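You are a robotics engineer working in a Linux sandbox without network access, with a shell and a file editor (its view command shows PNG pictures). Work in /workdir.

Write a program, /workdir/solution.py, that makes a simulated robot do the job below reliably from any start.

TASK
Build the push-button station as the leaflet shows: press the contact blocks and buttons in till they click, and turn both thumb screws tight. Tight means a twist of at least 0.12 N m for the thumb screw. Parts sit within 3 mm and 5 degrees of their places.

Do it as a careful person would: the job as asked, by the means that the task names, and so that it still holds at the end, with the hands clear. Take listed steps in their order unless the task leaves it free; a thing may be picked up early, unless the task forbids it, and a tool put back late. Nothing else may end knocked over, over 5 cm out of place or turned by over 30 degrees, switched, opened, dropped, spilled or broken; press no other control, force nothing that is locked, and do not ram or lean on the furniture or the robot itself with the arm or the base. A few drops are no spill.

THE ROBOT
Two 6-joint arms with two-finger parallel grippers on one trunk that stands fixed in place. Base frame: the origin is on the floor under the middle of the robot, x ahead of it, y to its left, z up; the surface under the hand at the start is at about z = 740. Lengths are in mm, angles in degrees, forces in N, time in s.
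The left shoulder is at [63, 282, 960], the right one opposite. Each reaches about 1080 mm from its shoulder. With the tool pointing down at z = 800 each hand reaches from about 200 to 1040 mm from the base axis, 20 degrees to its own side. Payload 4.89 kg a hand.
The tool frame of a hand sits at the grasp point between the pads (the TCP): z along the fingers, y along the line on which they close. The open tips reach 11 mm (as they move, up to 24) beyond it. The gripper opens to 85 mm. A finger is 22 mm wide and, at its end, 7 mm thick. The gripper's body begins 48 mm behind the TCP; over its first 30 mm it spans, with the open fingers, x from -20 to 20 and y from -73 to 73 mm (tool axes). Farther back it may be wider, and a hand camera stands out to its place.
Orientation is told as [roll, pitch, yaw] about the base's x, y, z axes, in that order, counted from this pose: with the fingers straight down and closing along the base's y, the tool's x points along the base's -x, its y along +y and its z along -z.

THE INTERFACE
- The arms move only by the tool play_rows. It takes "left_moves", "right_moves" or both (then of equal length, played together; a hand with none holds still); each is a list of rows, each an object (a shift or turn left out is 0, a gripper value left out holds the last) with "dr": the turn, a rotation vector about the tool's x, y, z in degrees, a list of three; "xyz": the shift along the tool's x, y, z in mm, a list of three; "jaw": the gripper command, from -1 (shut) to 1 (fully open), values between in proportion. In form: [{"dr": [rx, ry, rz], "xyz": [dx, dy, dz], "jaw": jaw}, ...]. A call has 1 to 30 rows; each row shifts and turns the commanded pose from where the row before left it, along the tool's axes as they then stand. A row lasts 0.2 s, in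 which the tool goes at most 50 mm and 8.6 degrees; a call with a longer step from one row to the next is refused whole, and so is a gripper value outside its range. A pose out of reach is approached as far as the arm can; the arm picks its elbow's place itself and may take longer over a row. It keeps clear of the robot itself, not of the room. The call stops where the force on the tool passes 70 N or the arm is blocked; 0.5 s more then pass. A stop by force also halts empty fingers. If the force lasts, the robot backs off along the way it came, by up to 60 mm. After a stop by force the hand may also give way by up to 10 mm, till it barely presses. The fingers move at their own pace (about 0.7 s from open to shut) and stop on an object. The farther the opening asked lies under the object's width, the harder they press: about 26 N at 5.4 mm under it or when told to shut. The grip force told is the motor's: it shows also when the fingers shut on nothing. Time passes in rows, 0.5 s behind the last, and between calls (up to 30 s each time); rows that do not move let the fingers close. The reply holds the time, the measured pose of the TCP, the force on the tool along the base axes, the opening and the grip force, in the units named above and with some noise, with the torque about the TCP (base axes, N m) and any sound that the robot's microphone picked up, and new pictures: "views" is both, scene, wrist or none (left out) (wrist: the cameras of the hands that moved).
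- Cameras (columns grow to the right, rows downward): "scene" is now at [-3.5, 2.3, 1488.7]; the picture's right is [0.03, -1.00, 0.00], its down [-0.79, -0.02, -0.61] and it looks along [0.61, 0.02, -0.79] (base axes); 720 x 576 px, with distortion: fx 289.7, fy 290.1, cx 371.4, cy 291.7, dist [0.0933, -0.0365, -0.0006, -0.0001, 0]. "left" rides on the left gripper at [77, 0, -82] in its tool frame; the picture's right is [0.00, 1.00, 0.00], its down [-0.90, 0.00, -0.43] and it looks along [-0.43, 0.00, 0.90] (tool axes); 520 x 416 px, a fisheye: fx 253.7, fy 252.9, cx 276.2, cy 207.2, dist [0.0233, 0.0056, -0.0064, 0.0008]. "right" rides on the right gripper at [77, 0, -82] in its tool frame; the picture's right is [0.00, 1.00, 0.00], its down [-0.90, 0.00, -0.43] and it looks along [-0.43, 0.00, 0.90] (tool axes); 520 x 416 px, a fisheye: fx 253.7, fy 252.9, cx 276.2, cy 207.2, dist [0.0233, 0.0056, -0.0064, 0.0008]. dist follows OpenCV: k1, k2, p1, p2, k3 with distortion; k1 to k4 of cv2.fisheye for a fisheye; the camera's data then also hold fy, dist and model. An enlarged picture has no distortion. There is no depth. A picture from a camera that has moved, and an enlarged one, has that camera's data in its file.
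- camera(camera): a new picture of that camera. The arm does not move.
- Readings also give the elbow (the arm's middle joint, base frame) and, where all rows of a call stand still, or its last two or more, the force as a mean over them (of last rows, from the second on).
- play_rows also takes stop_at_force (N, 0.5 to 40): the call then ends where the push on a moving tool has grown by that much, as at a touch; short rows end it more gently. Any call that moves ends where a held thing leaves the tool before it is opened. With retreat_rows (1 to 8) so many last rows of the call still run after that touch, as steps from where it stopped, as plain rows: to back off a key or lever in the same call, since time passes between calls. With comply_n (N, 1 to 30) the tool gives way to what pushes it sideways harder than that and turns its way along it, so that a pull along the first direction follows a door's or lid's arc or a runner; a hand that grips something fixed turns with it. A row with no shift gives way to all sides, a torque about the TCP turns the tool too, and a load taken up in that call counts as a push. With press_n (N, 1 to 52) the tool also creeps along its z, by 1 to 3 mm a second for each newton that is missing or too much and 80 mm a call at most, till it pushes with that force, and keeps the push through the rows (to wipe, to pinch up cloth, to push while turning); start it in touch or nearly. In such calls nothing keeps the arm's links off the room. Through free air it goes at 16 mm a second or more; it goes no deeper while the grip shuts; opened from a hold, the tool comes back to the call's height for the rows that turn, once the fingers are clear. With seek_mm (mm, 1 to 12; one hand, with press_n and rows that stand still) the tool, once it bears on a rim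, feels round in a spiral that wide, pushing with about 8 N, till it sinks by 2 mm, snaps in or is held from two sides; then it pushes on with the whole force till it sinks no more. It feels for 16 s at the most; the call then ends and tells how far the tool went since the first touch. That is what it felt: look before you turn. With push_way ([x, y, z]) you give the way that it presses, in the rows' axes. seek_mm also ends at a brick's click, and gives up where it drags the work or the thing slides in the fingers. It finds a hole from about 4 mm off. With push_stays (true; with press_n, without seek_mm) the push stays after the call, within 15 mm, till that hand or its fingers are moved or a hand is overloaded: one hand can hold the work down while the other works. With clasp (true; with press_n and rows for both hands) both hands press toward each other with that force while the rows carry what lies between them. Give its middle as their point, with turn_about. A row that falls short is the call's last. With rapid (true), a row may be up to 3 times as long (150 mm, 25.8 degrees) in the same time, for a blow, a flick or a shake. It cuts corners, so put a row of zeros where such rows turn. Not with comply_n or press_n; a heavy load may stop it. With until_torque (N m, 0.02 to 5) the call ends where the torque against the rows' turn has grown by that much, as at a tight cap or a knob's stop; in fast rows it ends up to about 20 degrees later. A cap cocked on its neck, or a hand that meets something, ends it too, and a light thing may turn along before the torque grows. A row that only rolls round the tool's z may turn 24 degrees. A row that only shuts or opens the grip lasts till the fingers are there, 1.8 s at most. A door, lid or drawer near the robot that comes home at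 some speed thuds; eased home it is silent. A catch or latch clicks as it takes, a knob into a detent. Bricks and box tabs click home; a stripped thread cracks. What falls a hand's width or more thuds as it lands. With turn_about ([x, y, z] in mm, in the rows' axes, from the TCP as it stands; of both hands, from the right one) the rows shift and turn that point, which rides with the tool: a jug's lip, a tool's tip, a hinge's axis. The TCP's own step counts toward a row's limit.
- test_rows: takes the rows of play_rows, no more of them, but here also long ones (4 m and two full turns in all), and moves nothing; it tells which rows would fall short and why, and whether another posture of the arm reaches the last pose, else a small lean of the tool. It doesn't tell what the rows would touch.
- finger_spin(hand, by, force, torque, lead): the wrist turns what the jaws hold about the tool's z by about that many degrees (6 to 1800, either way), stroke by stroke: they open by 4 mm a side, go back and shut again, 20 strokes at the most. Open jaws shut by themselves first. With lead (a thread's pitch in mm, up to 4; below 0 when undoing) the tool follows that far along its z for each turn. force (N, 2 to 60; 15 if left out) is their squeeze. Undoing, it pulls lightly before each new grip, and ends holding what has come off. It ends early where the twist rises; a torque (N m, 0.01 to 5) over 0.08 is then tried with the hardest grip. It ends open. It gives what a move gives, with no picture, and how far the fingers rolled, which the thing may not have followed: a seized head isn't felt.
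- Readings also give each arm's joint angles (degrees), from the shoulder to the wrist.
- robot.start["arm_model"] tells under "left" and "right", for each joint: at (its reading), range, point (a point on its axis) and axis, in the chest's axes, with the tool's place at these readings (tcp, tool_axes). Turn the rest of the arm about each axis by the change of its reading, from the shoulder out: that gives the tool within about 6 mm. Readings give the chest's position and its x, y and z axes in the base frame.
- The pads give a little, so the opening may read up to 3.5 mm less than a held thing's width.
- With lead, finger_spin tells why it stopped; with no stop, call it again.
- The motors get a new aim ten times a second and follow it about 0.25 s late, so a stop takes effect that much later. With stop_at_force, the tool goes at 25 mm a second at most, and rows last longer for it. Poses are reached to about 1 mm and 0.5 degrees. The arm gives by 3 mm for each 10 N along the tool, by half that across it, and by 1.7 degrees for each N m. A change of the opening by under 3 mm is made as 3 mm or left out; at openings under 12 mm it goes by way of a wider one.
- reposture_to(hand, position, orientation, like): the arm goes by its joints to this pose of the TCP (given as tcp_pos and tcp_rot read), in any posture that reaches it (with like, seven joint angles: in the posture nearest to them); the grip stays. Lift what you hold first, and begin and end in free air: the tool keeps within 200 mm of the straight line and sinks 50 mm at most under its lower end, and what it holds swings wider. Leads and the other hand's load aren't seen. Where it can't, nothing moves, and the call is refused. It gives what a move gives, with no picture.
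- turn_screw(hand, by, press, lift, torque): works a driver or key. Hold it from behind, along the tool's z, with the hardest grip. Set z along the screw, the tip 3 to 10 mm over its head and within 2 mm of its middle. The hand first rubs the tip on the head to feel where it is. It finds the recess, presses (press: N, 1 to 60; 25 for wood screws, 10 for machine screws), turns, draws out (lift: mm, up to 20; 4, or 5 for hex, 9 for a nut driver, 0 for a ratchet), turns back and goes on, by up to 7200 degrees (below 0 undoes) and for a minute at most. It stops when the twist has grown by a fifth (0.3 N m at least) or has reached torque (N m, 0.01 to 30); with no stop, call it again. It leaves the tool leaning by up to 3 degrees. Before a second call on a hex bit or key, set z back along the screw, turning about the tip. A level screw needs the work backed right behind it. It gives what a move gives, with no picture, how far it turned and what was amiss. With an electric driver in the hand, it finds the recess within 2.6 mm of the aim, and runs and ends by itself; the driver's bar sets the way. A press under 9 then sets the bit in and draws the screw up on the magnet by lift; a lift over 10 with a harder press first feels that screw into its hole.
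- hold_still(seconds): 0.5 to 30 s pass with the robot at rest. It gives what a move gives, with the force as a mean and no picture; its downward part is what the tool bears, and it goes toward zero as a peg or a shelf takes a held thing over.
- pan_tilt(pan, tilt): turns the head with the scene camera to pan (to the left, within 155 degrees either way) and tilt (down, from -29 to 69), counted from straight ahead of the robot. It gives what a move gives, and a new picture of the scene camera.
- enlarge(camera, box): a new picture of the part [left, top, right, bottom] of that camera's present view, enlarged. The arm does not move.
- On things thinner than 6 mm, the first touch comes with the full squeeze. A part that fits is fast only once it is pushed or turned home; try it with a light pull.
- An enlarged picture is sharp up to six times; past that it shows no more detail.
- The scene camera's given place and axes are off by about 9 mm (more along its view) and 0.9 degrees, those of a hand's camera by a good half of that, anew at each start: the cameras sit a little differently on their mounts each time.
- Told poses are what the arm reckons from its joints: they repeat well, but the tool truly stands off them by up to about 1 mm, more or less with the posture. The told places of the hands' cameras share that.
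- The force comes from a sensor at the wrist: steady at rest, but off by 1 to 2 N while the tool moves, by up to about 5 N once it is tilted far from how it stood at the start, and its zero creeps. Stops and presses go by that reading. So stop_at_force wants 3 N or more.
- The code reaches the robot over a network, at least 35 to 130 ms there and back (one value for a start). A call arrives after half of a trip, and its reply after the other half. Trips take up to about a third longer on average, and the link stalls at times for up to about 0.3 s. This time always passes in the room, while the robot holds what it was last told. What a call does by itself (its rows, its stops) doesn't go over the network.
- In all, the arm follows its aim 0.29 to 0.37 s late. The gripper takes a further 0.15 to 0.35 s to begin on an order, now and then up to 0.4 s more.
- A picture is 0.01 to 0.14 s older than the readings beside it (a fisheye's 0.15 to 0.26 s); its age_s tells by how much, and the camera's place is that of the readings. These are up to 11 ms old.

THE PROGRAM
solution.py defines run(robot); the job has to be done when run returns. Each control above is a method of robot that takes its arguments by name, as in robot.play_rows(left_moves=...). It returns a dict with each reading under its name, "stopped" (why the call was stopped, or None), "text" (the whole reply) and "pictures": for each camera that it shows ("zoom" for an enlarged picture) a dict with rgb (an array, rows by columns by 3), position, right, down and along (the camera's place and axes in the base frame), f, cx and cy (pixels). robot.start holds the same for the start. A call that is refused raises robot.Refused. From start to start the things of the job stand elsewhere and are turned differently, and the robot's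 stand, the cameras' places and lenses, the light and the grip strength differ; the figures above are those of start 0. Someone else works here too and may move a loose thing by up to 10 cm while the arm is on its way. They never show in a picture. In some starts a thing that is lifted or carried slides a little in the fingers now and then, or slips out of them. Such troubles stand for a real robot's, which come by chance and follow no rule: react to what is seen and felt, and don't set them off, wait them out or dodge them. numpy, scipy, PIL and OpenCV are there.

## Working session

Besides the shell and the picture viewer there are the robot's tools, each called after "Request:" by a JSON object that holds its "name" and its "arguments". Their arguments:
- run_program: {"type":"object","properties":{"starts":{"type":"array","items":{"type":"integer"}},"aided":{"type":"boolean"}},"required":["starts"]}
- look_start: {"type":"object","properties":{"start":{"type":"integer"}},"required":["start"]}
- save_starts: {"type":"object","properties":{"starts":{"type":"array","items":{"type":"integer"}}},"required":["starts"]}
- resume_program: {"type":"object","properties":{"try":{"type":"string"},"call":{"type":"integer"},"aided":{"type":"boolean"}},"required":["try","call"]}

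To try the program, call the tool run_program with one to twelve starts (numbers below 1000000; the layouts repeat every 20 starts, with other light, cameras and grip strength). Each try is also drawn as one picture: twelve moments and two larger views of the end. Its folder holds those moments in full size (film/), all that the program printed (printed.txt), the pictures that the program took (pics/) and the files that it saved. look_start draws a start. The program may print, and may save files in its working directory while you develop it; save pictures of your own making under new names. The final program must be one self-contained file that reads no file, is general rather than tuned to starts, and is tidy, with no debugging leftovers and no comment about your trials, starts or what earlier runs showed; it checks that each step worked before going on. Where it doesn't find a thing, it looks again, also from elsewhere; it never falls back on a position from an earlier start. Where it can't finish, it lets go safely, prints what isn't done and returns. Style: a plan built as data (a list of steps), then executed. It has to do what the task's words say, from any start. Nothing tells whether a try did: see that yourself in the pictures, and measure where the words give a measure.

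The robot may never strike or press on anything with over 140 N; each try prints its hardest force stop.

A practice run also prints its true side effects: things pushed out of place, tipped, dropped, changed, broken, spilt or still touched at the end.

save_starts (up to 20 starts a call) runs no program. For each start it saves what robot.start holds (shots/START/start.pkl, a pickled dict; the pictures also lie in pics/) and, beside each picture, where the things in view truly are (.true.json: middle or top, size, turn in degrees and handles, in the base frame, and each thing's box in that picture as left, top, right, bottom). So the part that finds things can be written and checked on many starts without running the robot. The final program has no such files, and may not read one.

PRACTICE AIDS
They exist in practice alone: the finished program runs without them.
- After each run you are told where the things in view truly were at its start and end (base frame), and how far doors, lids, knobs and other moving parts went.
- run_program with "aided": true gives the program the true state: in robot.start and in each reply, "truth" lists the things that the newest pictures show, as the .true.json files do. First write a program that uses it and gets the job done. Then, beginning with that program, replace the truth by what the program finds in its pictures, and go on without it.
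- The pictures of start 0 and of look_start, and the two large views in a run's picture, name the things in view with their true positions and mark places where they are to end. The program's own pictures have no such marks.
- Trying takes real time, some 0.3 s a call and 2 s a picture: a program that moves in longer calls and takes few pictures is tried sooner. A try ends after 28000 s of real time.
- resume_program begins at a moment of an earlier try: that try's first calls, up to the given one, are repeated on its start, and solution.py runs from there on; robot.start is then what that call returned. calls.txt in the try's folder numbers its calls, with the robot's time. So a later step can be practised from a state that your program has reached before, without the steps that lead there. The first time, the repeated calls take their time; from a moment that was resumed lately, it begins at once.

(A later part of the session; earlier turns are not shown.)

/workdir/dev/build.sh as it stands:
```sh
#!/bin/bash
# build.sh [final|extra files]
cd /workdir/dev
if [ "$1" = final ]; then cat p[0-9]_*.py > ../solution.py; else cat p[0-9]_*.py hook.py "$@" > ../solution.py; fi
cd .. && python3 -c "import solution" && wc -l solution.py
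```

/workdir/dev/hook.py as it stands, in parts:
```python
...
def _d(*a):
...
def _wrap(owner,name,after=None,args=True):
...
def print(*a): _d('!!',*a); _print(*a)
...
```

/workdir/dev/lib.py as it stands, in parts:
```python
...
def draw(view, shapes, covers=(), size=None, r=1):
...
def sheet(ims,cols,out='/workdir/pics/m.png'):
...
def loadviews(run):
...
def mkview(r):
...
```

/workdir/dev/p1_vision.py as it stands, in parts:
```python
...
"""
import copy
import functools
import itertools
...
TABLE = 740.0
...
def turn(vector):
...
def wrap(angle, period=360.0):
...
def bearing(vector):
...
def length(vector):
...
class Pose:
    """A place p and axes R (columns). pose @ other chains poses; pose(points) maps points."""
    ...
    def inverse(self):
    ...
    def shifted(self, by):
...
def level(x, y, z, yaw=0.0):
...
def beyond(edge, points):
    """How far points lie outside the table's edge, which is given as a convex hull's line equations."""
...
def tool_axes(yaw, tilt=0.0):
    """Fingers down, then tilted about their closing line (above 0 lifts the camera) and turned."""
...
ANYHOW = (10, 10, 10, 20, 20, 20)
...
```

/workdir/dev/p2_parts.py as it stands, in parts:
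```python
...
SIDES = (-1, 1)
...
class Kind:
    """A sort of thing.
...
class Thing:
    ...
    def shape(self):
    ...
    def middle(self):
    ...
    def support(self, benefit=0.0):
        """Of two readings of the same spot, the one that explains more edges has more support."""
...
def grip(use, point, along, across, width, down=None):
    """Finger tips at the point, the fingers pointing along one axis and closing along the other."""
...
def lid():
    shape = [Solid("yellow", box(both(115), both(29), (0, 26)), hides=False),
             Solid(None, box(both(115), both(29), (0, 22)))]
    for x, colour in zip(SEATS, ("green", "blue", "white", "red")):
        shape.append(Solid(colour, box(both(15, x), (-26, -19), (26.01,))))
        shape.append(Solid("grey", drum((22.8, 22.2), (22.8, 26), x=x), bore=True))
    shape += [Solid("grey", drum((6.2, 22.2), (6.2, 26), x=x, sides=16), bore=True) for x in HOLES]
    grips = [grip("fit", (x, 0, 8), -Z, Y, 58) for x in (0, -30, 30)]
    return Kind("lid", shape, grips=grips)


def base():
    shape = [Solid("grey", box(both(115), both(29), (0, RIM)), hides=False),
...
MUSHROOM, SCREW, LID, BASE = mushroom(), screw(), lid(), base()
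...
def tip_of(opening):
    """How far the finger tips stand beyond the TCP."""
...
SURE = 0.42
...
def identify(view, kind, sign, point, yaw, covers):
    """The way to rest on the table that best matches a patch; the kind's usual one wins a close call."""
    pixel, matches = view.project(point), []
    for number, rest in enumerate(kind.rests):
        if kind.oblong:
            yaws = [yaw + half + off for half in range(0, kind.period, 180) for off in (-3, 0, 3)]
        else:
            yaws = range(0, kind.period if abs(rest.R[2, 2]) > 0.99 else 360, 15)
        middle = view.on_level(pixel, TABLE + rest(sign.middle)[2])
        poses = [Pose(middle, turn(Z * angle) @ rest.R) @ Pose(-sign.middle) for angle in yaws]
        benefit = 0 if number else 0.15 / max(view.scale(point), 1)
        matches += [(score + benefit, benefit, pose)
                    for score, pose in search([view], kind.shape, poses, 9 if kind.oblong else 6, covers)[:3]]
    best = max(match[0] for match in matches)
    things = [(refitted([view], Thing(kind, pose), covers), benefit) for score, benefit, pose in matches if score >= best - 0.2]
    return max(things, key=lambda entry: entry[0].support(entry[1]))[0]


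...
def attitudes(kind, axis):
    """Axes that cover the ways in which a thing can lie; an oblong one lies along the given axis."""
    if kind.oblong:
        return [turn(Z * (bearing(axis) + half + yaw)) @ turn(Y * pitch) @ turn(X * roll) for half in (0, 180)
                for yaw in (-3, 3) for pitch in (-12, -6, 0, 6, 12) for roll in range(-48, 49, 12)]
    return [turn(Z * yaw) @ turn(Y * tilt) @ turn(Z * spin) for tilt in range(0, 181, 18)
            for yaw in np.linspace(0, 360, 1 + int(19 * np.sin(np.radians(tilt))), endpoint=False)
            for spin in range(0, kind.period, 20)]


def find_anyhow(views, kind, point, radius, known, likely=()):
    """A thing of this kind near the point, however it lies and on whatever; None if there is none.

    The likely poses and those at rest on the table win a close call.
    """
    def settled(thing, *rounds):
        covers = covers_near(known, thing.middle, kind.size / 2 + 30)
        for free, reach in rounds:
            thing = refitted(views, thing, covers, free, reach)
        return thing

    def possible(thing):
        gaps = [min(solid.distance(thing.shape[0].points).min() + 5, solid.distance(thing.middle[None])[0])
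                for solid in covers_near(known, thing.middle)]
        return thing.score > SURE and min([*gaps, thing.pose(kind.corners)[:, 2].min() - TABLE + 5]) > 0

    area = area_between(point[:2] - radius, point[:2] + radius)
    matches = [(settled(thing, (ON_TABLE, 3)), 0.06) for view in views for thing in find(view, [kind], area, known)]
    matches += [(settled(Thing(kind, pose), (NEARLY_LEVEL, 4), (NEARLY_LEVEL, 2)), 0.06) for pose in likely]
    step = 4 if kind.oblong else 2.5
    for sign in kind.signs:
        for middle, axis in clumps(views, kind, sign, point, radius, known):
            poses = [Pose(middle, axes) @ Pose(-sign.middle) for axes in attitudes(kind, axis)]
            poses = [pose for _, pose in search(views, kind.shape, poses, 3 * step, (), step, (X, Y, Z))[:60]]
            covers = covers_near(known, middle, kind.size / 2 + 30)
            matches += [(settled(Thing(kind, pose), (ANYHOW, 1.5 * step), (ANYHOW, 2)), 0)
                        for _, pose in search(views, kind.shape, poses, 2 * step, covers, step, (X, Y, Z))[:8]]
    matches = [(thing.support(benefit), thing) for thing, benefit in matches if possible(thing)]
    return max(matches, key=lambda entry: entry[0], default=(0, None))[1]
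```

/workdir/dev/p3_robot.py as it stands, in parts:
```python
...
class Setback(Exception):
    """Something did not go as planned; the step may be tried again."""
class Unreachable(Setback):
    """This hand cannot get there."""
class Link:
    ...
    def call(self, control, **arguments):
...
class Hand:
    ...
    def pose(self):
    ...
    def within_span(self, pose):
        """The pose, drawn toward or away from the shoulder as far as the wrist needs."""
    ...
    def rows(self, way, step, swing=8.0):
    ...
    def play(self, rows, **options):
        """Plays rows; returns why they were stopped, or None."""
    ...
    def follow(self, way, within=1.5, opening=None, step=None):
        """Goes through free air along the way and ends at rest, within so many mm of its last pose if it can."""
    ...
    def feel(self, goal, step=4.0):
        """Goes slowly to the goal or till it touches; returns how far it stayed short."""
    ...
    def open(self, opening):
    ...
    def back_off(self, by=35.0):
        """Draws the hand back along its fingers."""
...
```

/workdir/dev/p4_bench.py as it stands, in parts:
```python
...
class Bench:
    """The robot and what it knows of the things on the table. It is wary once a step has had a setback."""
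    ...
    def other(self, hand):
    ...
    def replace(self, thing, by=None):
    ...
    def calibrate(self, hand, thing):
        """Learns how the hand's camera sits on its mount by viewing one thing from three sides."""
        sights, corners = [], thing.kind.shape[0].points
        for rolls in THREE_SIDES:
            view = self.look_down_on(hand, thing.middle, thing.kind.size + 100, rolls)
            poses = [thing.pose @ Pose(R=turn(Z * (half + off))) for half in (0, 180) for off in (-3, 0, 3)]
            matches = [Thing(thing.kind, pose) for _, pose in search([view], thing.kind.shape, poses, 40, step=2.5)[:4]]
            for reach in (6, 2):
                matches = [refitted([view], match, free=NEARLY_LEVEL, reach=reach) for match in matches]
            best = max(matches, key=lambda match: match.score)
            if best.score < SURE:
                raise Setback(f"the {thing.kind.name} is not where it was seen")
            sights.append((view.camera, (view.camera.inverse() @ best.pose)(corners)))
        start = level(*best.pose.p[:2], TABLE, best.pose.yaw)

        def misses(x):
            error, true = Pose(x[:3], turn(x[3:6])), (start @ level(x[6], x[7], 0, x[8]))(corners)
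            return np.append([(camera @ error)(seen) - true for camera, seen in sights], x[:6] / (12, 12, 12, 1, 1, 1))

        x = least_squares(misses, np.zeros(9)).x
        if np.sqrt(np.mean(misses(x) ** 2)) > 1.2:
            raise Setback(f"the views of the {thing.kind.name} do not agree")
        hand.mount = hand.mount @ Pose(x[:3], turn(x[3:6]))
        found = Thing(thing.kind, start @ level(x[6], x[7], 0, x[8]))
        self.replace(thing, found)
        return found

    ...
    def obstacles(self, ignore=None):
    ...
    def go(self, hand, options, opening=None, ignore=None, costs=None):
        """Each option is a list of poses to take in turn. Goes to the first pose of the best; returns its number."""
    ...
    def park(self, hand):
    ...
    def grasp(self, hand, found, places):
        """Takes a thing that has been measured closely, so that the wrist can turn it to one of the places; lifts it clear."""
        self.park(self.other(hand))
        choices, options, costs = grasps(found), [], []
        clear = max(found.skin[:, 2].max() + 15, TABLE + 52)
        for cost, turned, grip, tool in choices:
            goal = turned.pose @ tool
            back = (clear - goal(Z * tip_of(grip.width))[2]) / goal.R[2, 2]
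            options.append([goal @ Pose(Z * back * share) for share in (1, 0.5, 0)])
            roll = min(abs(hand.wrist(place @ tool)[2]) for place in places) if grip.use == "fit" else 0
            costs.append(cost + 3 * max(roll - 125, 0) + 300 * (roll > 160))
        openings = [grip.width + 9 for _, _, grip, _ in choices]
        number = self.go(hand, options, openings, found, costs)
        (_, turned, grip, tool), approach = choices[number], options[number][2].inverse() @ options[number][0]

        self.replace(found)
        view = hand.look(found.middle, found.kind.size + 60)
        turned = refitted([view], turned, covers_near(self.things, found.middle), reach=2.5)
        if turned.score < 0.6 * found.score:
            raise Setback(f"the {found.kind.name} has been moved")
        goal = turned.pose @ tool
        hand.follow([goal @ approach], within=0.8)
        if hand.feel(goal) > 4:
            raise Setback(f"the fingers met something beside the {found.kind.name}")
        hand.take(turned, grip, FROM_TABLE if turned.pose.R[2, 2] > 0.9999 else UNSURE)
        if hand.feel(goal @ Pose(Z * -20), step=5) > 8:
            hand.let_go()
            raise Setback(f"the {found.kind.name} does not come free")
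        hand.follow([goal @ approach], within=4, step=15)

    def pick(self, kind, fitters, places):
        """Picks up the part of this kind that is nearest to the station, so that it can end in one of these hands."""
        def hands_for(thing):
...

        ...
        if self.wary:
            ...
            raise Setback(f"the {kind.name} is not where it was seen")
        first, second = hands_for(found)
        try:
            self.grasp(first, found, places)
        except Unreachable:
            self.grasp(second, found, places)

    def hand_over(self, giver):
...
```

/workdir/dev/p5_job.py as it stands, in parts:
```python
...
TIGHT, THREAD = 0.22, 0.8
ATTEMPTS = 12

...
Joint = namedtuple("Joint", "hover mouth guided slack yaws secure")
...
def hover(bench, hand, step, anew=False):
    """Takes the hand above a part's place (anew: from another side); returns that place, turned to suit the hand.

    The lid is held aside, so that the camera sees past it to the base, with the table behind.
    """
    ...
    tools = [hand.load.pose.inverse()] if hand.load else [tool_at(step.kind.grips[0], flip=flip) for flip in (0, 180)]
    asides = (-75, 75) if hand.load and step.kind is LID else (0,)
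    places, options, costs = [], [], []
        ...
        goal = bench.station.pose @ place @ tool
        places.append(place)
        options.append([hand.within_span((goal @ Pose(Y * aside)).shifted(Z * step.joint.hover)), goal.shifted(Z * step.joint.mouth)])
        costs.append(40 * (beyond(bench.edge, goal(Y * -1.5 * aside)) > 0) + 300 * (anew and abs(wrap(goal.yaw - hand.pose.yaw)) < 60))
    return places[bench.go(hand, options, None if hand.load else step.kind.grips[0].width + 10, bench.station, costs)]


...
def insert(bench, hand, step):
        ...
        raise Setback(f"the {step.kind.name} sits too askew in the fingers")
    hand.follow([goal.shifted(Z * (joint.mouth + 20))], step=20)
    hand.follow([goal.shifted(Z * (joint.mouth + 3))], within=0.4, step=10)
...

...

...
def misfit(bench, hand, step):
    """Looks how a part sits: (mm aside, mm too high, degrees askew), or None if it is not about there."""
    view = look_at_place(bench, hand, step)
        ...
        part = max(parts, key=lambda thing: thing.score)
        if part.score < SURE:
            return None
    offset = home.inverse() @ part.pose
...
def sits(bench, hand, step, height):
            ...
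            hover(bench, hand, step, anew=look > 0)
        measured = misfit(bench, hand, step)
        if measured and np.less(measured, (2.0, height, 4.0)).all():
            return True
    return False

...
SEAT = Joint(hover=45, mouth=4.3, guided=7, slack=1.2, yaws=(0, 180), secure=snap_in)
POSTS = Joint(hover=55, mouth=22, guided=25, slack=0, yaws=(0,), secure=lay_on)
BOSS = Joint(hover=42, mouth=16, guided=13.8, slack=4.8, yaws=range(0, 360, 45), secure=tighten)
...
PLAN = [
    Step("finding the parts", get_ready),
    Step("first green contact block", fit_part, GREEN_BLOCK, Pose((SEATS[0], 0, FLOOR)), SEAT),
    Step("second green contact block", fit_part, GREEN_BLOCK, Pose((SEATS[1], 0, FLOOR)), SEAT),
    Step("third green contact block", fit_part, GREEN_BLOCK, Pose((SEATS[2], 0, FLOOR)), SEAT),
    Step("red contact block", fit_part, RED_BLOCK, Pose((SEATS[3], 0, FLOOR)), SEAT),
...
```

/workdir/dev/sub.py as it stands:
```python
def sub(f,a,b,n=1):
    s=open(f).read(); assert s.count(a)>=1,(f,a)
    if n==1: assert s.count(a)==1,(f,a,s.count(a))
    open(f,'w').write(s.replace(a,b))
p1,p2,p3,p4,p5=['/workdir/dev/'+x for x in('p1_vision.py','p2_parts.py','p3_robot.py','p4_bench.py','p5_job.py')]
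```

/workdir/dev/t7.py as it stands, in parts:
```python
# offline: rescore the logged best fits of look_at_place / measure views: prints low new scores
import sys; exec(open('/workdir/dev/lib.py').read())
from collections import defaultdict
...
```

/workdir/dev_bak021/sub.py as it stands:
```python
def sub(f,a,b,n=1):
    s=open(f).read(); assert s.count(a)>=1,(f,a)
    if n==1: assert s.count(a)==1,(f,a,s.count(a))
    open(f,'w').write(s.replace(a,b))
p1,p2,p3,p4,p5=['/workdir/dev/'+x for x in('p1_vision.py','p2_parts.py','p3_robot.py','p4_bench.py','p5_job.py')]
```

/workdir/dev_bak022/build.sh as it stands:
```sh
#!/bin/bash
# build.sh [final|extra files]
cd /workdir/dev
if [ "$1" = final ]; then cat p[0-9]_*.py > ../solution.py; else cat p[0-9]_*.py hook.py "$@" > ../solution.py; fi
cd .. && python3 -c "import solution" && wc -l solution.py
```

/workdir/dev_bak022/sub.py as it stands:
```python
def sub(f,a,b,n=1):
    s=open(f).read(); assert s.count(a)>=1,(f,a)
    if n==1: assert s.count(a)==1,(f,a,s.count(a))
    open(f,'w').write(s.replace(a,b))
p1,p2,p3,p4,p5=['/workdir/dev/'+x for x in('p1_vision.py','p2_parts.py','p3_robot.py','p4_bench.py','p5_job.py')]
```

```bash
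cd /workdir; python3 - <<'E'
exec(open('dev/sub.py').read())
sub(p4,'''        if hand.feel(goal) > 4:
            raise Setback(f"the fingers met something beside the {found.kind.name}")''','''        if hand.feel(goal) > 4:
            hand.follow([goal @ approach], within=4, step=15)
            raise Unreachable(f"the fingers met something beside the {found.kind.name}")''')
sub(p4,'''    def pick(self, kind, fitters, places):''','''    def drag_clear(self, hand, thing):
        """Draws a thing on the table away from its neighbours, with the shut finger tips on its top."""
        self.park(self.other(hand))
        skin, others = thing.skin, cKDTree(self.obstacles(thing)[:, :2])

        def room(shift):
            gaps = [min(others.query((skin + share * shift)[:, :2])[0].min(), 30) for share in (0.2, 0.5, 1)]
            return sum(gaps) - max(beyond(self.edge, skin + shift).max() + 40, 0)

        shift = max((turn(Z * yaw) @ X * 45 for yaw in range(0, 360, 20)), key=room)
        top = np.append(thing.middle[:2], skin[:, 2].max() + tip_of(0))
        goals = [Pose(top, tool_axes(bearing(shift) + yaw)) for yaw in (0, 90, 180, 270)]
        goal = goals[self.go(hand, [[goal.shifted(Z * 25), goal.shifted(shift + Z * 5)] for goal in goals], 0, thing)]
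        hand.feel(goal.shifted(Z * -5))
        hand.play(hand.rows([hand.pose.shifted(shift)], 5), press_n=6)
        hand.back_off()

    def pick(self, kind, fitters, places):''')
sub(p4,'''        first, second = hands_for(found)
        try:
            self.grasp(first, found, places)
        except Unreachable:
            self.grasp(second, found, places)
''','''        for hand in hands_for(found):
            with contextlib.suppress(Unreachable):
                return self.grasp(hand, found, places)
        if found.skin[:, 2].min() < TABLE + 3:
            self.drag_clear(hands_for(found)[0], found)
        raise Setback(f"there was no room for the fingers round the {kind.name}")
''')
sub(p1,'import copy\n','import contextlib\nimport copy\n')
sub(p5,'ATTEMPTS = 12','ATTEMPTS = 20')
sub(p5,'asides = (-75, 75)','asides = (-95, 95)')
sub(p5,'POSTS = Joint(hover=55,','POSTS = Joint(hover=42,')
sub(p5,'''    hand.follow([goal.shifted(Z * (joint.mouth + 20))], step=20)''','''    hand.follow([goal.shifted(Z * min(joint.mouth + 20, joint.hover))], step=20)''')
E
grep -n "Joint(" dev/p5_job.py
cat > dev/x_tort.py <<'E'
# dev only: the program itself lets parts fall on and beside the station, to practise the recovery
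TORT_SEED=1; TORT={'lid':2}; TORT_N=1; TORT_ONLY=None
_ins0=insert; _cnt=Counter(); _rng={}
def insert(bench,hand,step):
    g=_rng.setdefault('g',np.random.default_rng([TORT_SEED,int(abs(bench.link.robot.start['left_tcp_pos'][0])*10)]))
    _cnt[step.title]+=1
    if _cnt[step.title]<=TORT.get(step.kind.name.split()[-1],TORT_N):
        place=hover(bench,hand,step); goal=bench.station.pose@place@hand.load.pose.inverse()
        off=bench.station.pose.R@(np.array([g.uniform(-25,25),g.uniform(-80,80),0]) if step.kind is LID else np.array([g.uniform(-45,45),g.uniform(-45,45),0]))
        hand.follow([goal.shifted(off+Z*step.joint.hover)],within=3)
        _d('PRACTICE DROP',step.kind.name,np.round(off))
        hand.link.call('play_rows',**{hand.side+'_moves':[{'jaw':min((hand.opening+8)/42.5-1,1)}]})
        hand.play([{'jaw':-1.0}]); raise Setback('practice')
    _ins0(bench,hand,step)
_wrap(Bench,'drag_clear')
_print=lambda *a: None if a and ':' in str(a[0]) and not str(a[0]).startswith('Not') else __import__('builtins').print(*a)
E
cat > dev/x_lid.py <<'E'
TORT={'lid':4}
_parts=[s.kind for s in PLAN if s.kind]; PLAN[:]=[PLAN[0],PLAN[5],PLAN[-1]]; ATTEMPTS=10
_bi2=Bench.__init__
def _b2(self,robot,parts): _bi2(self,robot,_parts)
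Bench.__init__=_b2
E
dev/build.sh x_tort.py x_lid.py
```

```text
226:SEAT = Joint(hover=45, mouth=4.3, guided=7, slack=1.2, yaws=(0, 180), secure=snap_in)
227:POSTS = Joint(hover=42, mouth=22, guided=25, slack=0, yaws=(0,), secure=lay_on)
228:BOSS = Joint(hover=42, mouth=16, guided=13.8, slack=4.8, yaws=range(0, 360, 45), secure=tighten)
229:BORE = Joint(hover=46, mouth=14, guided=17, slack=1.2, yaws=(90, 270, 70, 110, 250, 290), secure=snap_in)
1748 solution.py
```

Request:
{"name": "run_program", "arguments": {"starts": [1,3,8,18,6,12,19,10], "aided": true}}

```text
start 1: the program ran to its end; ended at 1145 s after 449 calls; force stops 0; side effects: none; picture: runs/024_start1/film.png
truly, at the start (base frame, mm): station base middle [478.0, 136.0, 762.0], turned -160.0 degrees; station lid middle [641.0, -153.0, 753.0], turned -117.0 degrees; contact block middle [489.0, -52.0, 747.0], turned -70.0 degrees; push button middle [409.0, -199.0, 756.0], turned 112.0 degrees; contact block middle [602.0, 319.0, 747.0], turned 107.0 degrees; push button middle [403.0, -106.0, 756.0], turned 141.0 degrees; contact block middle [479.0, 267.0, 747.0], turned 2.0 degrees; push button middle [554.0, 21.0, 756.0], turned -174.0 degrees; contact block middle [435.0, 317.0, 747.0], turned -99.0 degrees; mushroom button middle [503.0, -115.0, 762.0], turned -72.0 degrees; thumb screw middle [713.0, 219.0, 759.0], turned 68.0 degrees; thumb screw middle [694.0, 172.0, 759.0], turned 68.0 degrees; screw stand middle [703.0, 196.0, 750.0], turned -112.0 degrees; leaflet middle [864.0, -47.0, 873.0], turned -92.0 degrees; shipping label middle [613.0, -530.0, 815.0], turned -90.0 degrees; label feeder middle [651.0, -530.0, 777.0], turned -90.0 degrees
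truly, at the end (base frame, mm): 
Not done: lid

start 3: the program ran to its end; ended at 685 s after 259 calls; force stops 0; side effects: none; picture: runs/024_start3/film.png
truly, at the start (base frame, mm): station base middle [601.0, -58.0, 762.0], turned -174.0 degrees; station lid middle [642.0, -261.0, 753.0], turned 164.0 degrees; contact block middle [482.0, 332.0, 747.0], turned -107.0 degrees; push button middle [417.0, -201.0, 756.0], turned -40.0 degrees; contact block middle [661.0, 173.0, 747.0], turned 52.0 degrees; push button middle [418.0, -106.0, 756.0], turned 174.0 degrees; contact block middle [482.0, 116.0, 747.0], turned -173.0 degrees; push button middle [431.0, -52.0, 756.0], turned 83.0 degrees; contact block middle [735.0, 93.0, 747.0], turned -104.0 degrees; mushroom button middle [395.0, -394.0, 762.0], turned 27.0 degrees; thumb screw middle [644.0, 95.0, 759.0], turned 119.0 degrees; thumb screw middle [668.0, 51.0, 759.0], turned 119.0 degrees; screw stand middle [656.0, 73.0, 750.0], turned -61.0 degrees; leaflet middle [910.0, -26.0, 873.0], turned -88.0 degrees; shipping label middle [663.0, -630.0, 815.0], turned -90.0 degrees; stick box middle [440.0, -575.0, 754.0], turned -90.0 degrees
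truly, at the end (base frame, mm): station base middle [601.0, -59.0, 762.0], turned -174.0 degrees; station lid middle [565.0, 22.0, 764.0], turned 173.0 degrees; contact block middle [482.0, 332.0, 747.0], turned -107.0 degrees; push button middle [417.0, -201.0, 756.0], turned -40.0 degrees; contact block middle [661.0, 173.0, 747.0], turned 52.0 degrees; push button middle [418.0, -106.0, 756.0], turned 174.0 degrees; contact block middle [482.0, 116.0, 747.0], turned -173.0 degrees; push button middle [431.0, -52.0, 756.0], turned 83.0 degrees; contact block middle [735.0, 93.0, 747.0], turned -104.0 degrees; mushroom button middle [395.0, -394.0, 762.0], turned 27.0 degrees; thumb screw middle [644.0, 95.0, 759.0], turned 119.0 degrees; thumb screw middle [668.0, 52.0, 759.0], turned 119.0 degrees
Not done: lid

start 8: the program ran to its end; ended at 584 s after 243 calls; force stops 0; side effects: none; picture: runs/024_start8/film.png
truly, at the start (base frame, mm): station base middle [447.0, 61.0, 762.0], turned 85.0 degrees; station lid middle [565.0, -8.0, 753.0], turned 91.0 degrees; contact block middle [648.0, 169.0, 747.0], turned -44.0 degrees; push button middle [373.0, -248.0, 756.0], turned -46.0 degrees; contact block middle [498.0, 366.0, 747.0], turned -75.0 degrees; push button middle [534.0, -382.0, 756.0], turned -82.0 degrees; contact block middle [326.0, 192.0, 747.0], turned 0.0 degrees; push button middle [328.0, -65.0, 756.0], turned -38.0 degrees; contact block middle [597.0, 241.0, 747.0], turned -134.0 degrees; mushroom button middle [574.0, -290.0, 762.0], turned -68.0 degrees; thumb screw middle [525.0, 294.0, 759.0], turned 71.0 degrees; thumb screw middle [509.0, 246.0, 759.0], turned 71.0 degrees; shipping label middle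 [563.0, -580.0, 815.0], turned -90.0 degrees; label feeder middle [601.0, -580.0, 777.0], turned -90.0 degrees; leaflet middle [803.0, 49.0, 873.0], turned -89.0 degrees; screw stand middle [517.0, 270.0, 750.0], turned -109.0 degrees
truly, at the end (base frame, mm): station base middle [447.0, 61.0, 762.0], turned 85.0 degrees; station lid middle [448.0, 70.0, 775.0], turned 85.0 degrees; contact block middle [648.0, 169.0, 747.0], turned -44.0 degrees; push button middle [373.0, -248.0, 756.0], turned -46.0 degrees; contact block middle [498.0, 366.0, 747.0], turned -75.0 degrees; push button middle [534.0, -382.0, 756.0], turned -82.0 degrees; contact block middle [326.0, 192.0, 747.0], turned 0.0 degrees; push button middle [328.0, -65.0, 756.0], turned -38.0 degrees; contact block middle [597.0, 241.0, 747.0], turned -134.0 degrees; mushroom button middle [574.0, -290.0, 762.0], turned -68.0 degrees; thumb screw middle [525.0, 294.0, 759.0], turned 71.0 degrees; thumb screw middle [509.0, 246.0, 759.0], turned 71.0 degrees
The station is built.

start 18: the program ran to its end; ended at 337 s after 203 calls; force stops 0; side effects: pb lid on the floor; picture: runs/024_start18/film.png
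truly, at the start (base frame, mm): station base middle [422.0, -171.0, 762.0], turned 91.0 degrees; station lid middle [527.0, 28.0, 753.0], turned 173.0 degrees; contact block middle [639.0, 233.0, 747.0], turned -131.0 degrees; push button middle [530.0, -360.0, 756.0], turned -8.0 degrees; contact block middle [734.0, 263.0, 747.0], turned 71.0 degrees; push button middle [527.0, -424.0, 756.0], turned -11.0 degrees; contact block middle [506.0, -71.0, 747.0], turned 173.0 degrees; push button middle [509.0, -212.0, 756.0], turned 3.0 degrees; contact block middle [520.0, 268.0, 747.0], turned 120.0 degrees; mushroom button middle [617.0, -417.0, 762.0], turned 170.0 degrees; thumb screw middle [726.0, 156.0, 759.0], turned 89.0 degrees; thumb screw middle [725.0, 106.0, 759.0], turned 89.0 degrees; sensor box middle [490.0, -618.0, 758.0], turned -90.0 degrees; stick box middle [490.0, -525.0, 754.0], turned -90.0 degrees; wrist camera middle [603.0, -570.0, 758.0], turned -86.0 degrees; screw stand middle [726.0, 131.0, 750.0], turned -91.0 degrees
truly, at the end (base frame, mm): station base middle [422.0, -171.0, 762.0], turned 91.0 degrees; station lid middle [233.0, -141.0, 13.0], turned 64.0 degrees; contact block middle [639.0, 233.0, 747.0], turned -131.0 degrees; push button middle [530.0, -360.0, 756.0], turned -8.0 degrees; contact block middle [734.0, 263.0, 747.0], turned 71.0 degrees; push button middle [527.0, -424.0, 756.0], turned -11.0 degrees; contact block middle [506.0, -71.0, 747.0], turned 173.0 degrees; push button middle [509.0, -212.0, 756.0], turned 3.0 degrees; contact block middle [520.0, 268.0, 747.0], turned 120.0 degrees; mushroom button middle [617.0, -417.0, 762.0], turned 170.0 degrees; thumb screw middle [726.0, 156.0, 759.0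], turned 89.0 degrees; thumb screw middle [725.0, 106.0, 759.0], turned 89.0 degrees
Not done: lid

start 6: the program ran to its end; ended at 594 s after 226 calls; force stops 0; side effects: none; picture: runs/024_start6/film.png
truly, at the start (base frame, mm): station base middle [708.0, -278.0, 762.0], turned 174.0 degrees; station lid middle [701.0, -93.0, 753.0], turned 83.0 degrees; contact block middle [548.0, 12.0, 747.0], turned 73.0 degrees; push button middle [465.0, -146.0, 756.0], turned -95.0 degrees; contact block middle [513.0, 271.0, 747.0], turned 109.0 degrees; push button middle [658.0, -366.0, 756.0], turned -116.0 degrees; contact block middle [686.0, 79.0, 747.0], turned 61.0 degrees; push button middle [584.0, -88.0, 756.0], turned -96.0 degrees; contact block middle [590.0, 304.0, 747.0], turned -13.0 degrees; mushroom button middle [544.0, -425.0, 762.0], turned 109.0 degrees; thumb screw middle [724.0, 216.0, 759.0], turned 91.0 degrees; thumb screw middle [724.0, 166.0, 759.0], turned 91.0 degrees; stick box middle [490.0, -525.0, 754.0], turned -90.0 degrees; sensor box middle [490.0, -618.0, 758.0], turned -90.0 degrees; wrist camera middle [603.0, -570.0, 758.0], turned -86.0 degrees; shipping label middle [713.0, -580.0, 815.0], turned -90.0 degrees
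truly, at the end (base frame, mm): 
Not done: lid

start 12: the program ran to its end; ended at 638 s after 245 calls; force stops 0; side effects: none; picture: runs/024_start12/film.png
truly, at the start (base frame, mm): station base middle [596.0, 116.0, 762.0], turned -79.0 degrees; station lid middle [702.0, 38.0, 753.0], turned 91.0 degrees; contact block middle [471.0, 11.0, 747.0], turned -134.0 degrees; push button middle [495.0, 180.0, 756.0], turned -13.0 degrees; contact block middle [510.0, 301.0, 747.0], turned -34.0 degrees; push button middle [498.0, -115.0, 756.0], turned -171.0 degrees; contact block middle [445.0, 124.0, 747.0], turned 38.0 degrees; push button middle [411.0, -232.0, 756.0], turned -6.0 degrees; contact block middle [454.0, 302.0, 747.0], turned 103.0 degrees; mushroom button middle [540.0, -212.0, 762.0], turned -8.0 degrees; thumb screw middle [576.0, 357.0, 759.0], turned 104.0 degrees; thumb screw middle [588.0, 309.0, 759.0], turned 104.0 degrees; screw stand middle [582.0, 333.0, 750.0], turned -76.0 degrees; stick box middle [440.0, -425.0, 754.0], turned -90.0 degrees; shipping label middle [663.0, -480.0, 815.0], turned -90.0 degrees; wrist camera middle [553.0, -470.0, 758.0], turned -86.0 degrees
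truly, at the end (base frame, mm): station base middle [596.0, 116.0, 762.0], turned -79.0 degrees; station lid middle [663.0, 95.0, 769.0], turned 101.0 degrees; contact block middle [471.0, 11.0, 747.0], turned -134.0 degrees; push button middle [483.0, 179.0, 756.0], turned -17.0 degrees; contact block middle [510.0, 301.0, 747.0], turned -34.0 degrees; push button middle [498.0, -115.0, 756.0], turned -171.0 degrees; contact block middle [445.0, 124.0, 747.0], turned 38.0 degrees; push button middle [411.0, -232.0, 756.0], turned -6.0 degrees; contact block middle [454.0, 302.0, 747.0], turned 103.0 degrees; mushroom button middle [540.0, -212.0, 762.0], turned -8.0 degrees; thumb screw middle [576.0, 357.0, 759.0], turned 104.0 degrees; thumb screw middle [588.0, 309.0, 759.0], turned 104.0 degrees
Not done: lid

start 19: the program ran to its end; ended at 533 s after 213 calls; force stops 0; side effects: none; picture: runs/024_start19/film.png
truly, at the start (base frame, mm): station base middle [370.0, -55.0, 762.0], turned -173.0 degrees; station lid middle [512.0, 110.0, 753.0], turned 168.0 degrees; contact block middle [359.0, 36.0, 747.0], turned -15.0 degrees; push button middle [340.0, -243.0, 756.0], turned 55.0 degrees; contact block middle [482.0, 204.0, 747.0], turned 104.0 degrees; push button middle [568.0, -231.0, 756.0], turned 50.0 degrees; contact block middle [443.0, 292.0, 747.0], turned -151.0 degrees; push button middle [492.0, -143.0, 756.0], turned 51.0 degrees; contact block middle [342.0, 161.0, 747.0], turned 152.0 degrees; mushroom button middle [447.0, -215.0, 762.0], turned -140.0 degrees; thumb screw middle [514.0, 310.0, 759.0], turned 93.0 degrees; thumb screw middle [516.0, 260.0, 759.0], turned 93.0 degrees; shipping label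 middle [513.0, -530.0, 815.0], turned -90.0 degrees; screw stand middle [515.0, 285.0, 750.0], turned -87.0 degrees; label feeder middle [551.0, -530.0, 777.0], turned -90.0 degrees; leaflet middle [763.0, -24.0, 873.0], turned -87.0 degrees
truly, at the end (base frame, mm): station base middle [370.0, -55.0, 762.0], turned -173.0 degrees; station lid middle [342.0, -156.0, 753.0], turned -177.0 degrees; contact block middle [359.0, 36.0, 747.0], turned -15.0 degrees; push button middle [340.0, -243.0, 756.0], turned 55.0 degrees; contact block middle [482.0, 204.0, 747.0], turned 104.0 degrees; push button middle [568.0, -231.0, 756.0], turned 50.0 degrees; contact block middle [443.0, 292.0, 747.0], turned -151.0 degrees; push button middle [492.0, -143.0, 756.0], turned 51.0 degrees; contact block middle [342.0, 161.0, 747.0], turned 152.0 degrees; mushroom button middle [447.0, -215.0, 762.0], turned -140.0 degrees; thumb screw middle [514.0, 310.0, 759.0], turned 93.0 degrees; thumb screw middle [516.0, 260.0, 759.0], turned 93.0 degrees
Not done: lid

start 10: the program ran to its end; ended at 796 s after 294 calls; force stops 0; side effects: none; picture: runs/024_start10/film.png
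truly, at the start (base frame, mm): station base middle [351.0, -14.0, 762.0], turned -87.0 degrees; station lid middle [599.0, 8.0, 753.0], turned 74.0 degrees; contact block middle [438.0, 270.0, 747.0], turned -151.0 degrees; push button middle [495.0, -241.0, 756.0], turned -7.0 degrees; contact block middle [746.0, 320.0, 747.0], turned -75.0 degrees; push button middle [467.0, -118.0, 756.0], turned -108.0 degrees; contact block middle [420.0, 169.0, 747.0], turned 133.0 degrees; push button middle [619.0, -223.0, 756.0], turned -125.0 degrees; contact block middle [571.0, 376.0, 747.0], turned 74.0 degrees; mushroom button middle [449.0, 3.0, 762.0], turned -30.0 degrees; thumb screw middle [533.0, 257.0, 759.0], turned 113.0 degrees; thumb screw middle [553.0, 211.0, 759.0], turned 113.0 degrees; screw stand middle [543.0, 234.0, 750.0], turned -67.0 degrees; leaflet middle [813.0, 57.0, 873.0], turned -85.0 degrees; shipping label middle [613.0, -580.0, 815.0], turned -90.0 degrees; label feeder middle [651.0, -580.0, 777.0], turned -90.0 degrees
truly, at the end (base frame, mm): station base middle [351.0, -14.0, 762.0], turned -87.0 degrees; station lid middle [345.0, 0.0, 786.0], turned 100.0 degrees; contact block middle [438.0, 270.0, 747.0], turned -151.0 degrees; push button middle [495.0, -241.0, 756.0], turned -7.0 degrees; contact block middle [746.0, 320.0, 747.0], turned -75.0 degrees; push button middle [527.0, -116.0, 756.0], turned -105.0 degrees; contact block middle [420.0, 169.0, 747.0], turned 133.0 degrees; push button middle [619.0, -223.0, 756.0], turned -125.0 degrees; contact block middle [571.0, 376.0, 747.0], turned 74.0 degrees; mushroom button middle [526.0, 23.0, 757.0], turned -83.0 degrees; thumb screw middle [533.0, 257.0, 759.0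], turned 113.0 degrees; thumb screw middle [553.0, 211.0, 759.0], turned 113.0 degrees
Not done: lid
```

```bash
cd /workdir; for s in 1 3 6 10 12 19 18; do echo "== $s"; grep -E "PRACTICE|!!|locate|drag|take " runs/024_start$s/dbg.txt | grep -v "slipped" | sed -e 's/locate *\([lr]\)[a-z]* lid \[[^]]*\] [0-9.]* *\(\[\[.*\]\]\)\? */loc \1 /' -e 's/true station lid//' -e 's/, /,/g' -e 's/the //g' -e 's/  */ /g' | cut -c1-110 | awk '{k=$3 $4 $5 $6; if(!(k in c)||c[k]<2)print; c[k]++}' | head -22; done
```

```text
== 1
73 v10 take -> None right lid fit58 58.0 mid[0.6,0.0,14.1] pitch0.2 lean0 
86 v10 PRACTICE DROP lid [ -1. -69. 0.]
114 v14 loc l -> <lid t0 [469.9,62.4,753.0] y-157.3 s0.79> err[-0.1,-0.6,-2.0] tilt 0 (18.0s)
147 v17 loc l -> <lid t0 [470.0,62.6,753.0] y-157.3 s0.88> err[0.0,-0.4,-2.0] tilt 0 (19.2s)
210 v19 drag_clear left <lid t0 [470.0,62.6,753.0] y-157.3 s0.88> -> None 
210 v19 !! lid: there was no room for fingers round lid
236 v23 loc l -> None (1.6s)
287 v27 take -> None left lid fit58 58.0 mid[0.4,0.0,15.3] pitch-0.3 lean0 
295 v27 PRACTICE DROP lid [-12. -8. 0.]
401 v35 take -> None left lid fit58 58.0 mid[-0.3,0.0,14.6] pitch-0.0 lean6 
408 v35 PRACTICE DROP lid [-13. 43. 0.]
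517 v43 PRACTICE DROP lid [ 9. 36. 0.]
545 v47 loc l -> None (15.3s)
640 v52 !! lid: lid did not go in
756 v62 !! lid: lid did not go in
842 v71 take -> None right lid fit58 58.0 mid[0.2,0.0,14.4] pitch0.1 lean0 
1145 v92 !! Not done: lid
== 3
75 v10 take -> None right lid fit58 58.0 mid[-0.2,0.0,14.7] pitch0.3 lean0 
87 v10 PRACTICE DROP lid [ 10. -78. 0.]
115 v14 loc r -> None (1.2s)
132 v17 loc r -> <lid t0 [603.1,-138.7,753.0] y-174.3 s0.81> err[0.1,0.3,-2.0] tilt 0 (13.8s)
156 v18 take -> None right lid fit58 58.0 mid[0.1,0.0,13.9] pitch0.0 lean0 
165 v18 PRACTICE DROP lid [ 9. -58. 0.]
191 v22 loc r -> <lid t24 [601.3,-116.8,762.8] y-174.1 s0.85> err[0.2,0.1,-3.0] tilt 24 (17.5s)
265 v26 PRACTICE DROP lid [-11. -2. 0.]
376 v34 PRACTICE DROP lid [-24. 33. 0.]
407 v38 loc r -> None (20.8s)
431 v39 !! lid: station is not where it was seen
482 v44 !! lid: station is not where it was seen
685 v64 !! Not done: lid
== 6
80 v10 take -> None right lid fit58 58.1 mid[0.2,0.0,14.5] pitch0.0 lean0 
88 v10 PRACTICE DROP lid [ -9. -41. 0.]
117 v14 loc r -> <lid t32 [686.2,-325.3,766.9] y171.1 s0.85> err[0.4,1.8,-0.7] tilt 32 (17.0s)
148 v17 loc r -> <lid t33 [686.1,-325.3,767.1] y171.0 s0.89> err[0.2,1.8,-0.6] tilt 32 (18.7s)
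178 v18 take -> None right lid fit58 58.1 mid[-1.0,0.0,14.0] pitch0.1 lean32 
187 v18 PRACTICE DROP lid [-23. -11. 0.]
215 v22 loc r -> None (20.0s)
239 v23 !! lid: station is not where it was seen
264 v27 loc r -> None (17.6s)
286 v28 !! lid: station is not where it was seen
594 v58 !! Not done: lid
== 10
77 v10 take -> None left lid fit58 58.0 mid[-0.0,0.0,14.2] pitch0.0 lean0 
88 v10 PRACTICE DROP lid [ 5. -5. 0.]
116 v14 loc r -> <lid t24 [380.0,-34.6,776.7] y-97.8 s0.87> err[-0.8,-0.5,-2.1] tilt 24 (18.1s)
149 v17 loc r -> <lid t24 [380.0,-34.5,776.5] y-97.9 s0.89> err[-0.8,-0.4,-2.3] tilt 24 (16.2s)
188 v19 !! lid: there was no room for fingers round lid
300 v28 !! lid: there was no room for fingers round lid
416 v37 take -> None left lid fit58 58.0 mid[-30.0,0.0,14.0] pitch0.0 lean24 
424 v37 PRACTICE DROP lid [ 46. -12. 0.]
453 v41 loc r -> None (1.6s)
505 v45 take -> None right lid fit58 58.0 mid[-0.5,0.0,14.2] pitch-0.1 lean0 
548 v49 loc r -> None (22.1s)
572 v50 !! lid: station is not where it was seen
624 v55 !! lid: station is not where it was seen
777 v72 !! lid: lid is not where it was seen
796 v72 !! Not done: lid
== 12
82 v10 take -> None left lid fit58 58.0 mid[-0.6,0.0,13.9] pitch0.3 lean0 
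95 v10 PRACTICE DROP lid [-43. -11. 0.]
126 v14 loc l -> <lid t38 [551.5,98.1,768.3] y-79.6 s0.73> err[0.7,0.3,-1.3] tilt 38 (18.1s)
160 v17 loc l -> <lid t38 [551.3,98.5,768.1] y-79.6 s0.81> err[0.6,0.7,-1.4] tilt 38 (16.0s)
187 v18 take -> None left lid fit58 58.0 mid[-0.2,0.0,18.9] pitch0.4 lean38 
196 v18 PRACTICE DROP lid [24. 24. 0.]
224 v22 loc l -> None (1.5s)
285 v26 PRACTICE DROP lid [ 24. -17. 0.]
316 v30 loc l -> None (19.1s)
338 v31 !! lid: station is not where it was seen
387 v36 !! lid: station is not where it was seen
638 v61 !! Not done: lid
== 19
64 v10 !! lid: lid has been moved
87 v14 loc r -> None (1.2s)
109 v17 loc l -> <lid t0 [532.2,40.6,753.0] y168.3 s0.84> err[0.2,-0.4,-2.0] tilt 0 (13.0s)
132 v18 take -> None left lid fit58 58.0 mid[0.4,0.0,14.4] pitch-0.2 lean0 
140 v18 PRACTICE DROP lid [-21. -23. 0.]
169 v22 loc r -> None (16.9s)
190 v23 !! lid: station is not where it was seen
239 v28 !! lid: station is not where it was seen
533 v58 !! Not done: lid
== 18
73 v10 take -> None left lid fit58 58.0 mid[0.3,0.0,14.1] pitch0.0 lean0 
82 v10 PRACTICE DROP lid [-46. 24. 0.]
108 v14 loc r -> None (1.3s)
112 v15 !! lid: station is not where it was seen
137 v19 loc r -> None (1.2s)
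140 v20 !! lid: station is not where it was seen
337 v55 !! Not done: lid
```

```bash
cd /workdir; cat > /tmp/a.py <<'E'
exec(open('/workdir/dev/lib.py').read())
ims=[]
for s,n in ((1,47),(3,38),(6,22),(10,49),(12,30),(19,22),(10,18),(1,19)):
    r=loadviews(f'024_start{s}/'.replace('/',''))[n] if False else pickle.load(open(f'/workdir/runs/024_start{s}/views.pkl','rb'))[n]
    v=mkview(r); im=draw(v,[],size=350); t=[u for u in r['truth'] if u['name']=='station lid']
    print(s,n,t and (t[0]['centre'],t[0]['tilt'])); cv2.putText(im,f'{s}:{n}',(5,25),0,0.8,(255,255,0),2); ims.append(im)
sheet(ims,4)
E
python3 /tmp/a.py
```

```text
1 47 ([458.0, 220.0, 760.0], 165)
3 38 ([565.0, 22.0, 764.0], 174)
6 22 []
10 49 ([345.0, 0.0, 786.0], 157)
12 30 ([663.0, 95.0, 769.0], 90)
19 22 ([342.0, -156.0, 753.0], 180)
10 18 ([380.0, -34.0, 777.0], 24)
1 19 ([470.0, 63.0, 753.0], 0)
```

View /workdir/pics/m.png

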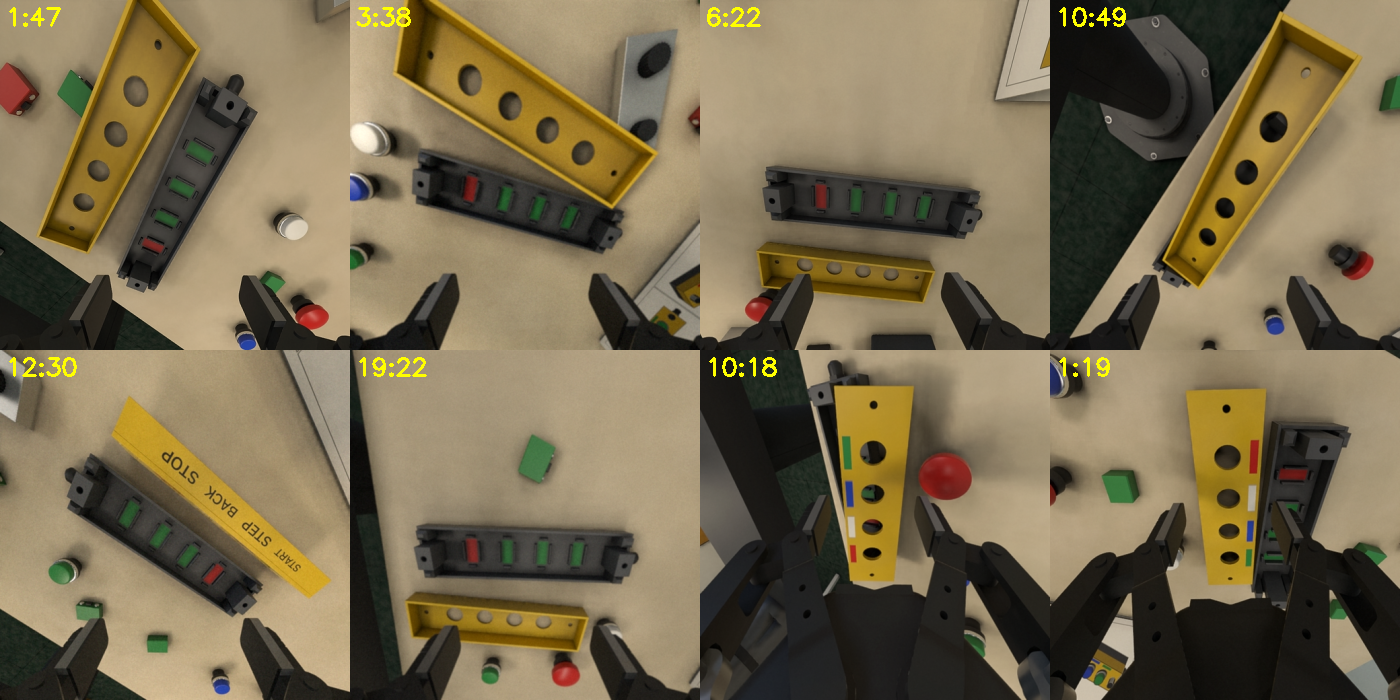

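```bash
cd /workdir; python3 - <<'E'
exec(open('dev/sub.py').read())
sub(p2,'''    grips = [grip("fit", (x, 0, 8), -Z, Y, 58) for x in (0, -30, 30)]
    return Kind("lid", shape, grips=grips)''','''    grips = [grip("fit", (x, 0, 8), -Z, Y, 58) for x in (0, -30, 30)]
    for side in SIDES:
        grips += [grip("lift", (0, 12 * side, 13), -side * Y, Z, 26, down=(-side * Y - Z) / np.sqrt(2))]
        grips += [grip("lift", (113.7 * end, 4 * side, 9), (side * Y + Z) / np.sqrt(2), X, 2.6, down=side * Y) for end in SIDES]
    return Kind("lid", shape, 360, (Z * 0, X * 90, X * -90, X * 180), grips)''')
sub(p2,'''for yaw in (-3, 3) for pitch in (-12, -6, 0, 6, 12) for roll in range(-48, 49, 12)]''','''for yaw in (-3, 3) for pitch in (-12, -6, 0, 6, 12) for roll in range(0, 360, 15)]''')
sub(p2,'''if score >= best - 0.2]''','''if score >= best - 0.35]''')
sub(p4,'''            poses = [thing.pose @ Pose(R=turn(Z * (half + off))) for half in (0, 180) for off in (-3, 0, 3)]
''','')
sub(p4,'''        sights, corners = [], thing.kind.shape[0].points
''','''        sights, corners = [], thing.kind.shape[0].points
        poses = [level(*thing.middle[:2], TABLE, bearing(thing.pose.R[:, 0]) + yaw) for yaw in (-3, 0, 3, 177, 180, 183)]
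''')
sub(p5,'''    The lid is held aside, so that the camera sees past it to the base, with the table behind.''','''    The lid is held aside, over the table, so that the camera sees past it to the base.''')
sub(p5,'''        places.append(place)
        options.append([hand.within_span((goal @ Pose(Y * aside)).shifted(Z * step.joint.hover)), goal.shifted(Z * step.joint.mouth)])
        costs.append(40 * (beyond(bench.edge, goal(Y * -1.5 * aside)) > 0) + 300 * (anew and abs(wrap(goal.yaw - hand.pose.yaw)) < 60))
''','''        above = hand.within_span((goal @ Pose(Y * aside)).shifted(Z * step.joint.hover))
        places.append(place)
        options.append([above, goal.shifted(Z * step.joint.mouth)])
        costs.append(length(above.p - hand.pose.p) / 2 + 10 * max(beyond(bench.edge, above.p) + 50, 0)
                     + 300 * (anew and abs(wrap(goal.yaw - hand.pose.yaw)) < 60))
''')
sub(p5,'POSTS = Joint(hover=42,','POSTS = Joint(hover=32,')
sub(p5,'''        measured = misfit(bench, hand, step)
        if measured and np.less(measured, (2.0, height, 4.0)).all():
            return True
''','''        with contextlib.suppress(Setback):
            if np.less(misfit(bench, hand, step), (2.0, height, 4.0)).all():
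                return True
''')
sub(p5,'''(mm aside, mm too high, degrees askew), or None if it is not about there."""''','''(mm aside, mm too high, degrees askew)."""''')
sub(p5,'''        if part.score < SURE:
            return None''','''        if part.score < SURE:
            raise Setback(f"the {step.kind.name} is not in its place")''')
E
grep -h "sight_station" runs/024_*/dbg.txt | grep -v "<station" | sed 's/.* s0/0/' | sort | tr '\n' ' '; echo; (timeout 560 python3 dev/t5.py '024_start1' '024_start3' '024_start6' > /tmp/o1 2>&1 & timeout 560 python3 dev/t5.py '024_start10' '024_start12' '024_start19' '024_start8' > /tmp/o2 2>&1; wait); cut -c1-170 /tmp/o1 /tmp/o2
```

```text
0.77  0.88  0.90  0.92  0.92  0.93  
..BAD 024_start1 31 lid 150 ([455.0, 126.0, 785.0], 6) ([-0.1, 0.1, 2.5], 174, 0.87) 30s
BAD 024_start1 39 lid 150 ([454.0, 175.0, 767.0], 34) ([0.4, 1.4, 1.8], 146, 0.8) 32s
.....BAD 024_start3 22 lid 150 ([601.0, -116.0, 764.0], 24) ([0.3, -1.5, 0.6], 156, 0.97) 38s
BAD 024_start3 30 lid 150 ([581.0, -60.0, 785.0], 6) ([-0.7, -0.6, 2.1], 175, 0.81) 28s
.BAD 024_start6 14 lid 150 ([686.0, -326.0, 766.0], 32) ([0.1, -0.5, 2.2], 147, 0.97) 29s
BAD 024_start10 14 lid 150 ([380.0, -34.0, 777.0], 24) ([0.8, -0.8, 1.5], 156, 0.98) 29s
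..BAD 024_start12 14 lid 150 ([552.0, 98.0, 768.0], 38) ([-1.5, -0.4, 1.5], 142, 0.84) 35s
....BAD 024_start8 14 lid 150 ([445.0, 56.0, 785.0], 6) ([-0.2, -0.7, 2.2], 174, 0.92) 32s
...BAD 024_start8 47 lid 150 ([429.0, 92.0, 780.0], 25) ([-1.4, 0.1, 1.9], 154, 0.93) 29s
```

```bash
cd /workdir; python3 - <<'E'
exec(open('dev/sub.py').read())
sub(p2,'''    """Axes that cover the ways in which a thing can lie; an oblong one lies along the given axis."""
    if kind.oblong:
        return [turn(Z * (bearing(axis) + half + yaw)) @ turn(Y * pitch) @ turn(X * roll) for half in (0, 180)
                for yaw in (-3, 3) for pitch in (-12, -6, 0, 6, 12) for roll in range(0, 360, 15)]''','''    """Axes that cover the ways in which a thing can lie; for an oblong one along the given axis, but for half turns."""
    if kind.oblong:
        return [turn(Z * (bearing(axis) + yaw)) @ turn(Y * pitch) @ turn(X * roll)
                for yaw in (-4, 0, 4) for pitch in (-12, -6, 0, 6, 12) for roll in range(90, 270, 12)]''')
sub(p2,'''    matches = [(thing.support(benefit), thing) for thing, benefit in matches if possible(thing)]
''','''    if kind.oblong and matches:
        best = max(matches, key=lambda entry: entry[0].score)[0]
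        twins = [Pose(best.middle, best.pose.R @ turn(180 * axis)) @ Pose(-kind.middle) for axis in (X, Y, Z)]
        matches += [(settled(Thing(kind, pose), (ANYHOW, 2)), 0) for pose in twins]
    matches = [(thing.support(benefit), thing) for thing, benefit in matches if possible(thing)]
''')
E
(timeout 560 python3 dev/t5.py '024_start1' '024_start3' '024_start6' > /tmp/o1 2>&1 & timeout 560 python3 dev/t5.py '024_start10' '024_start12' '024_start19' '024_start8' > /tmp/o2 2>&1; wait); cut -c1-170 /tmp/o1 /tmp/o2
```

```text
.............
.............
```

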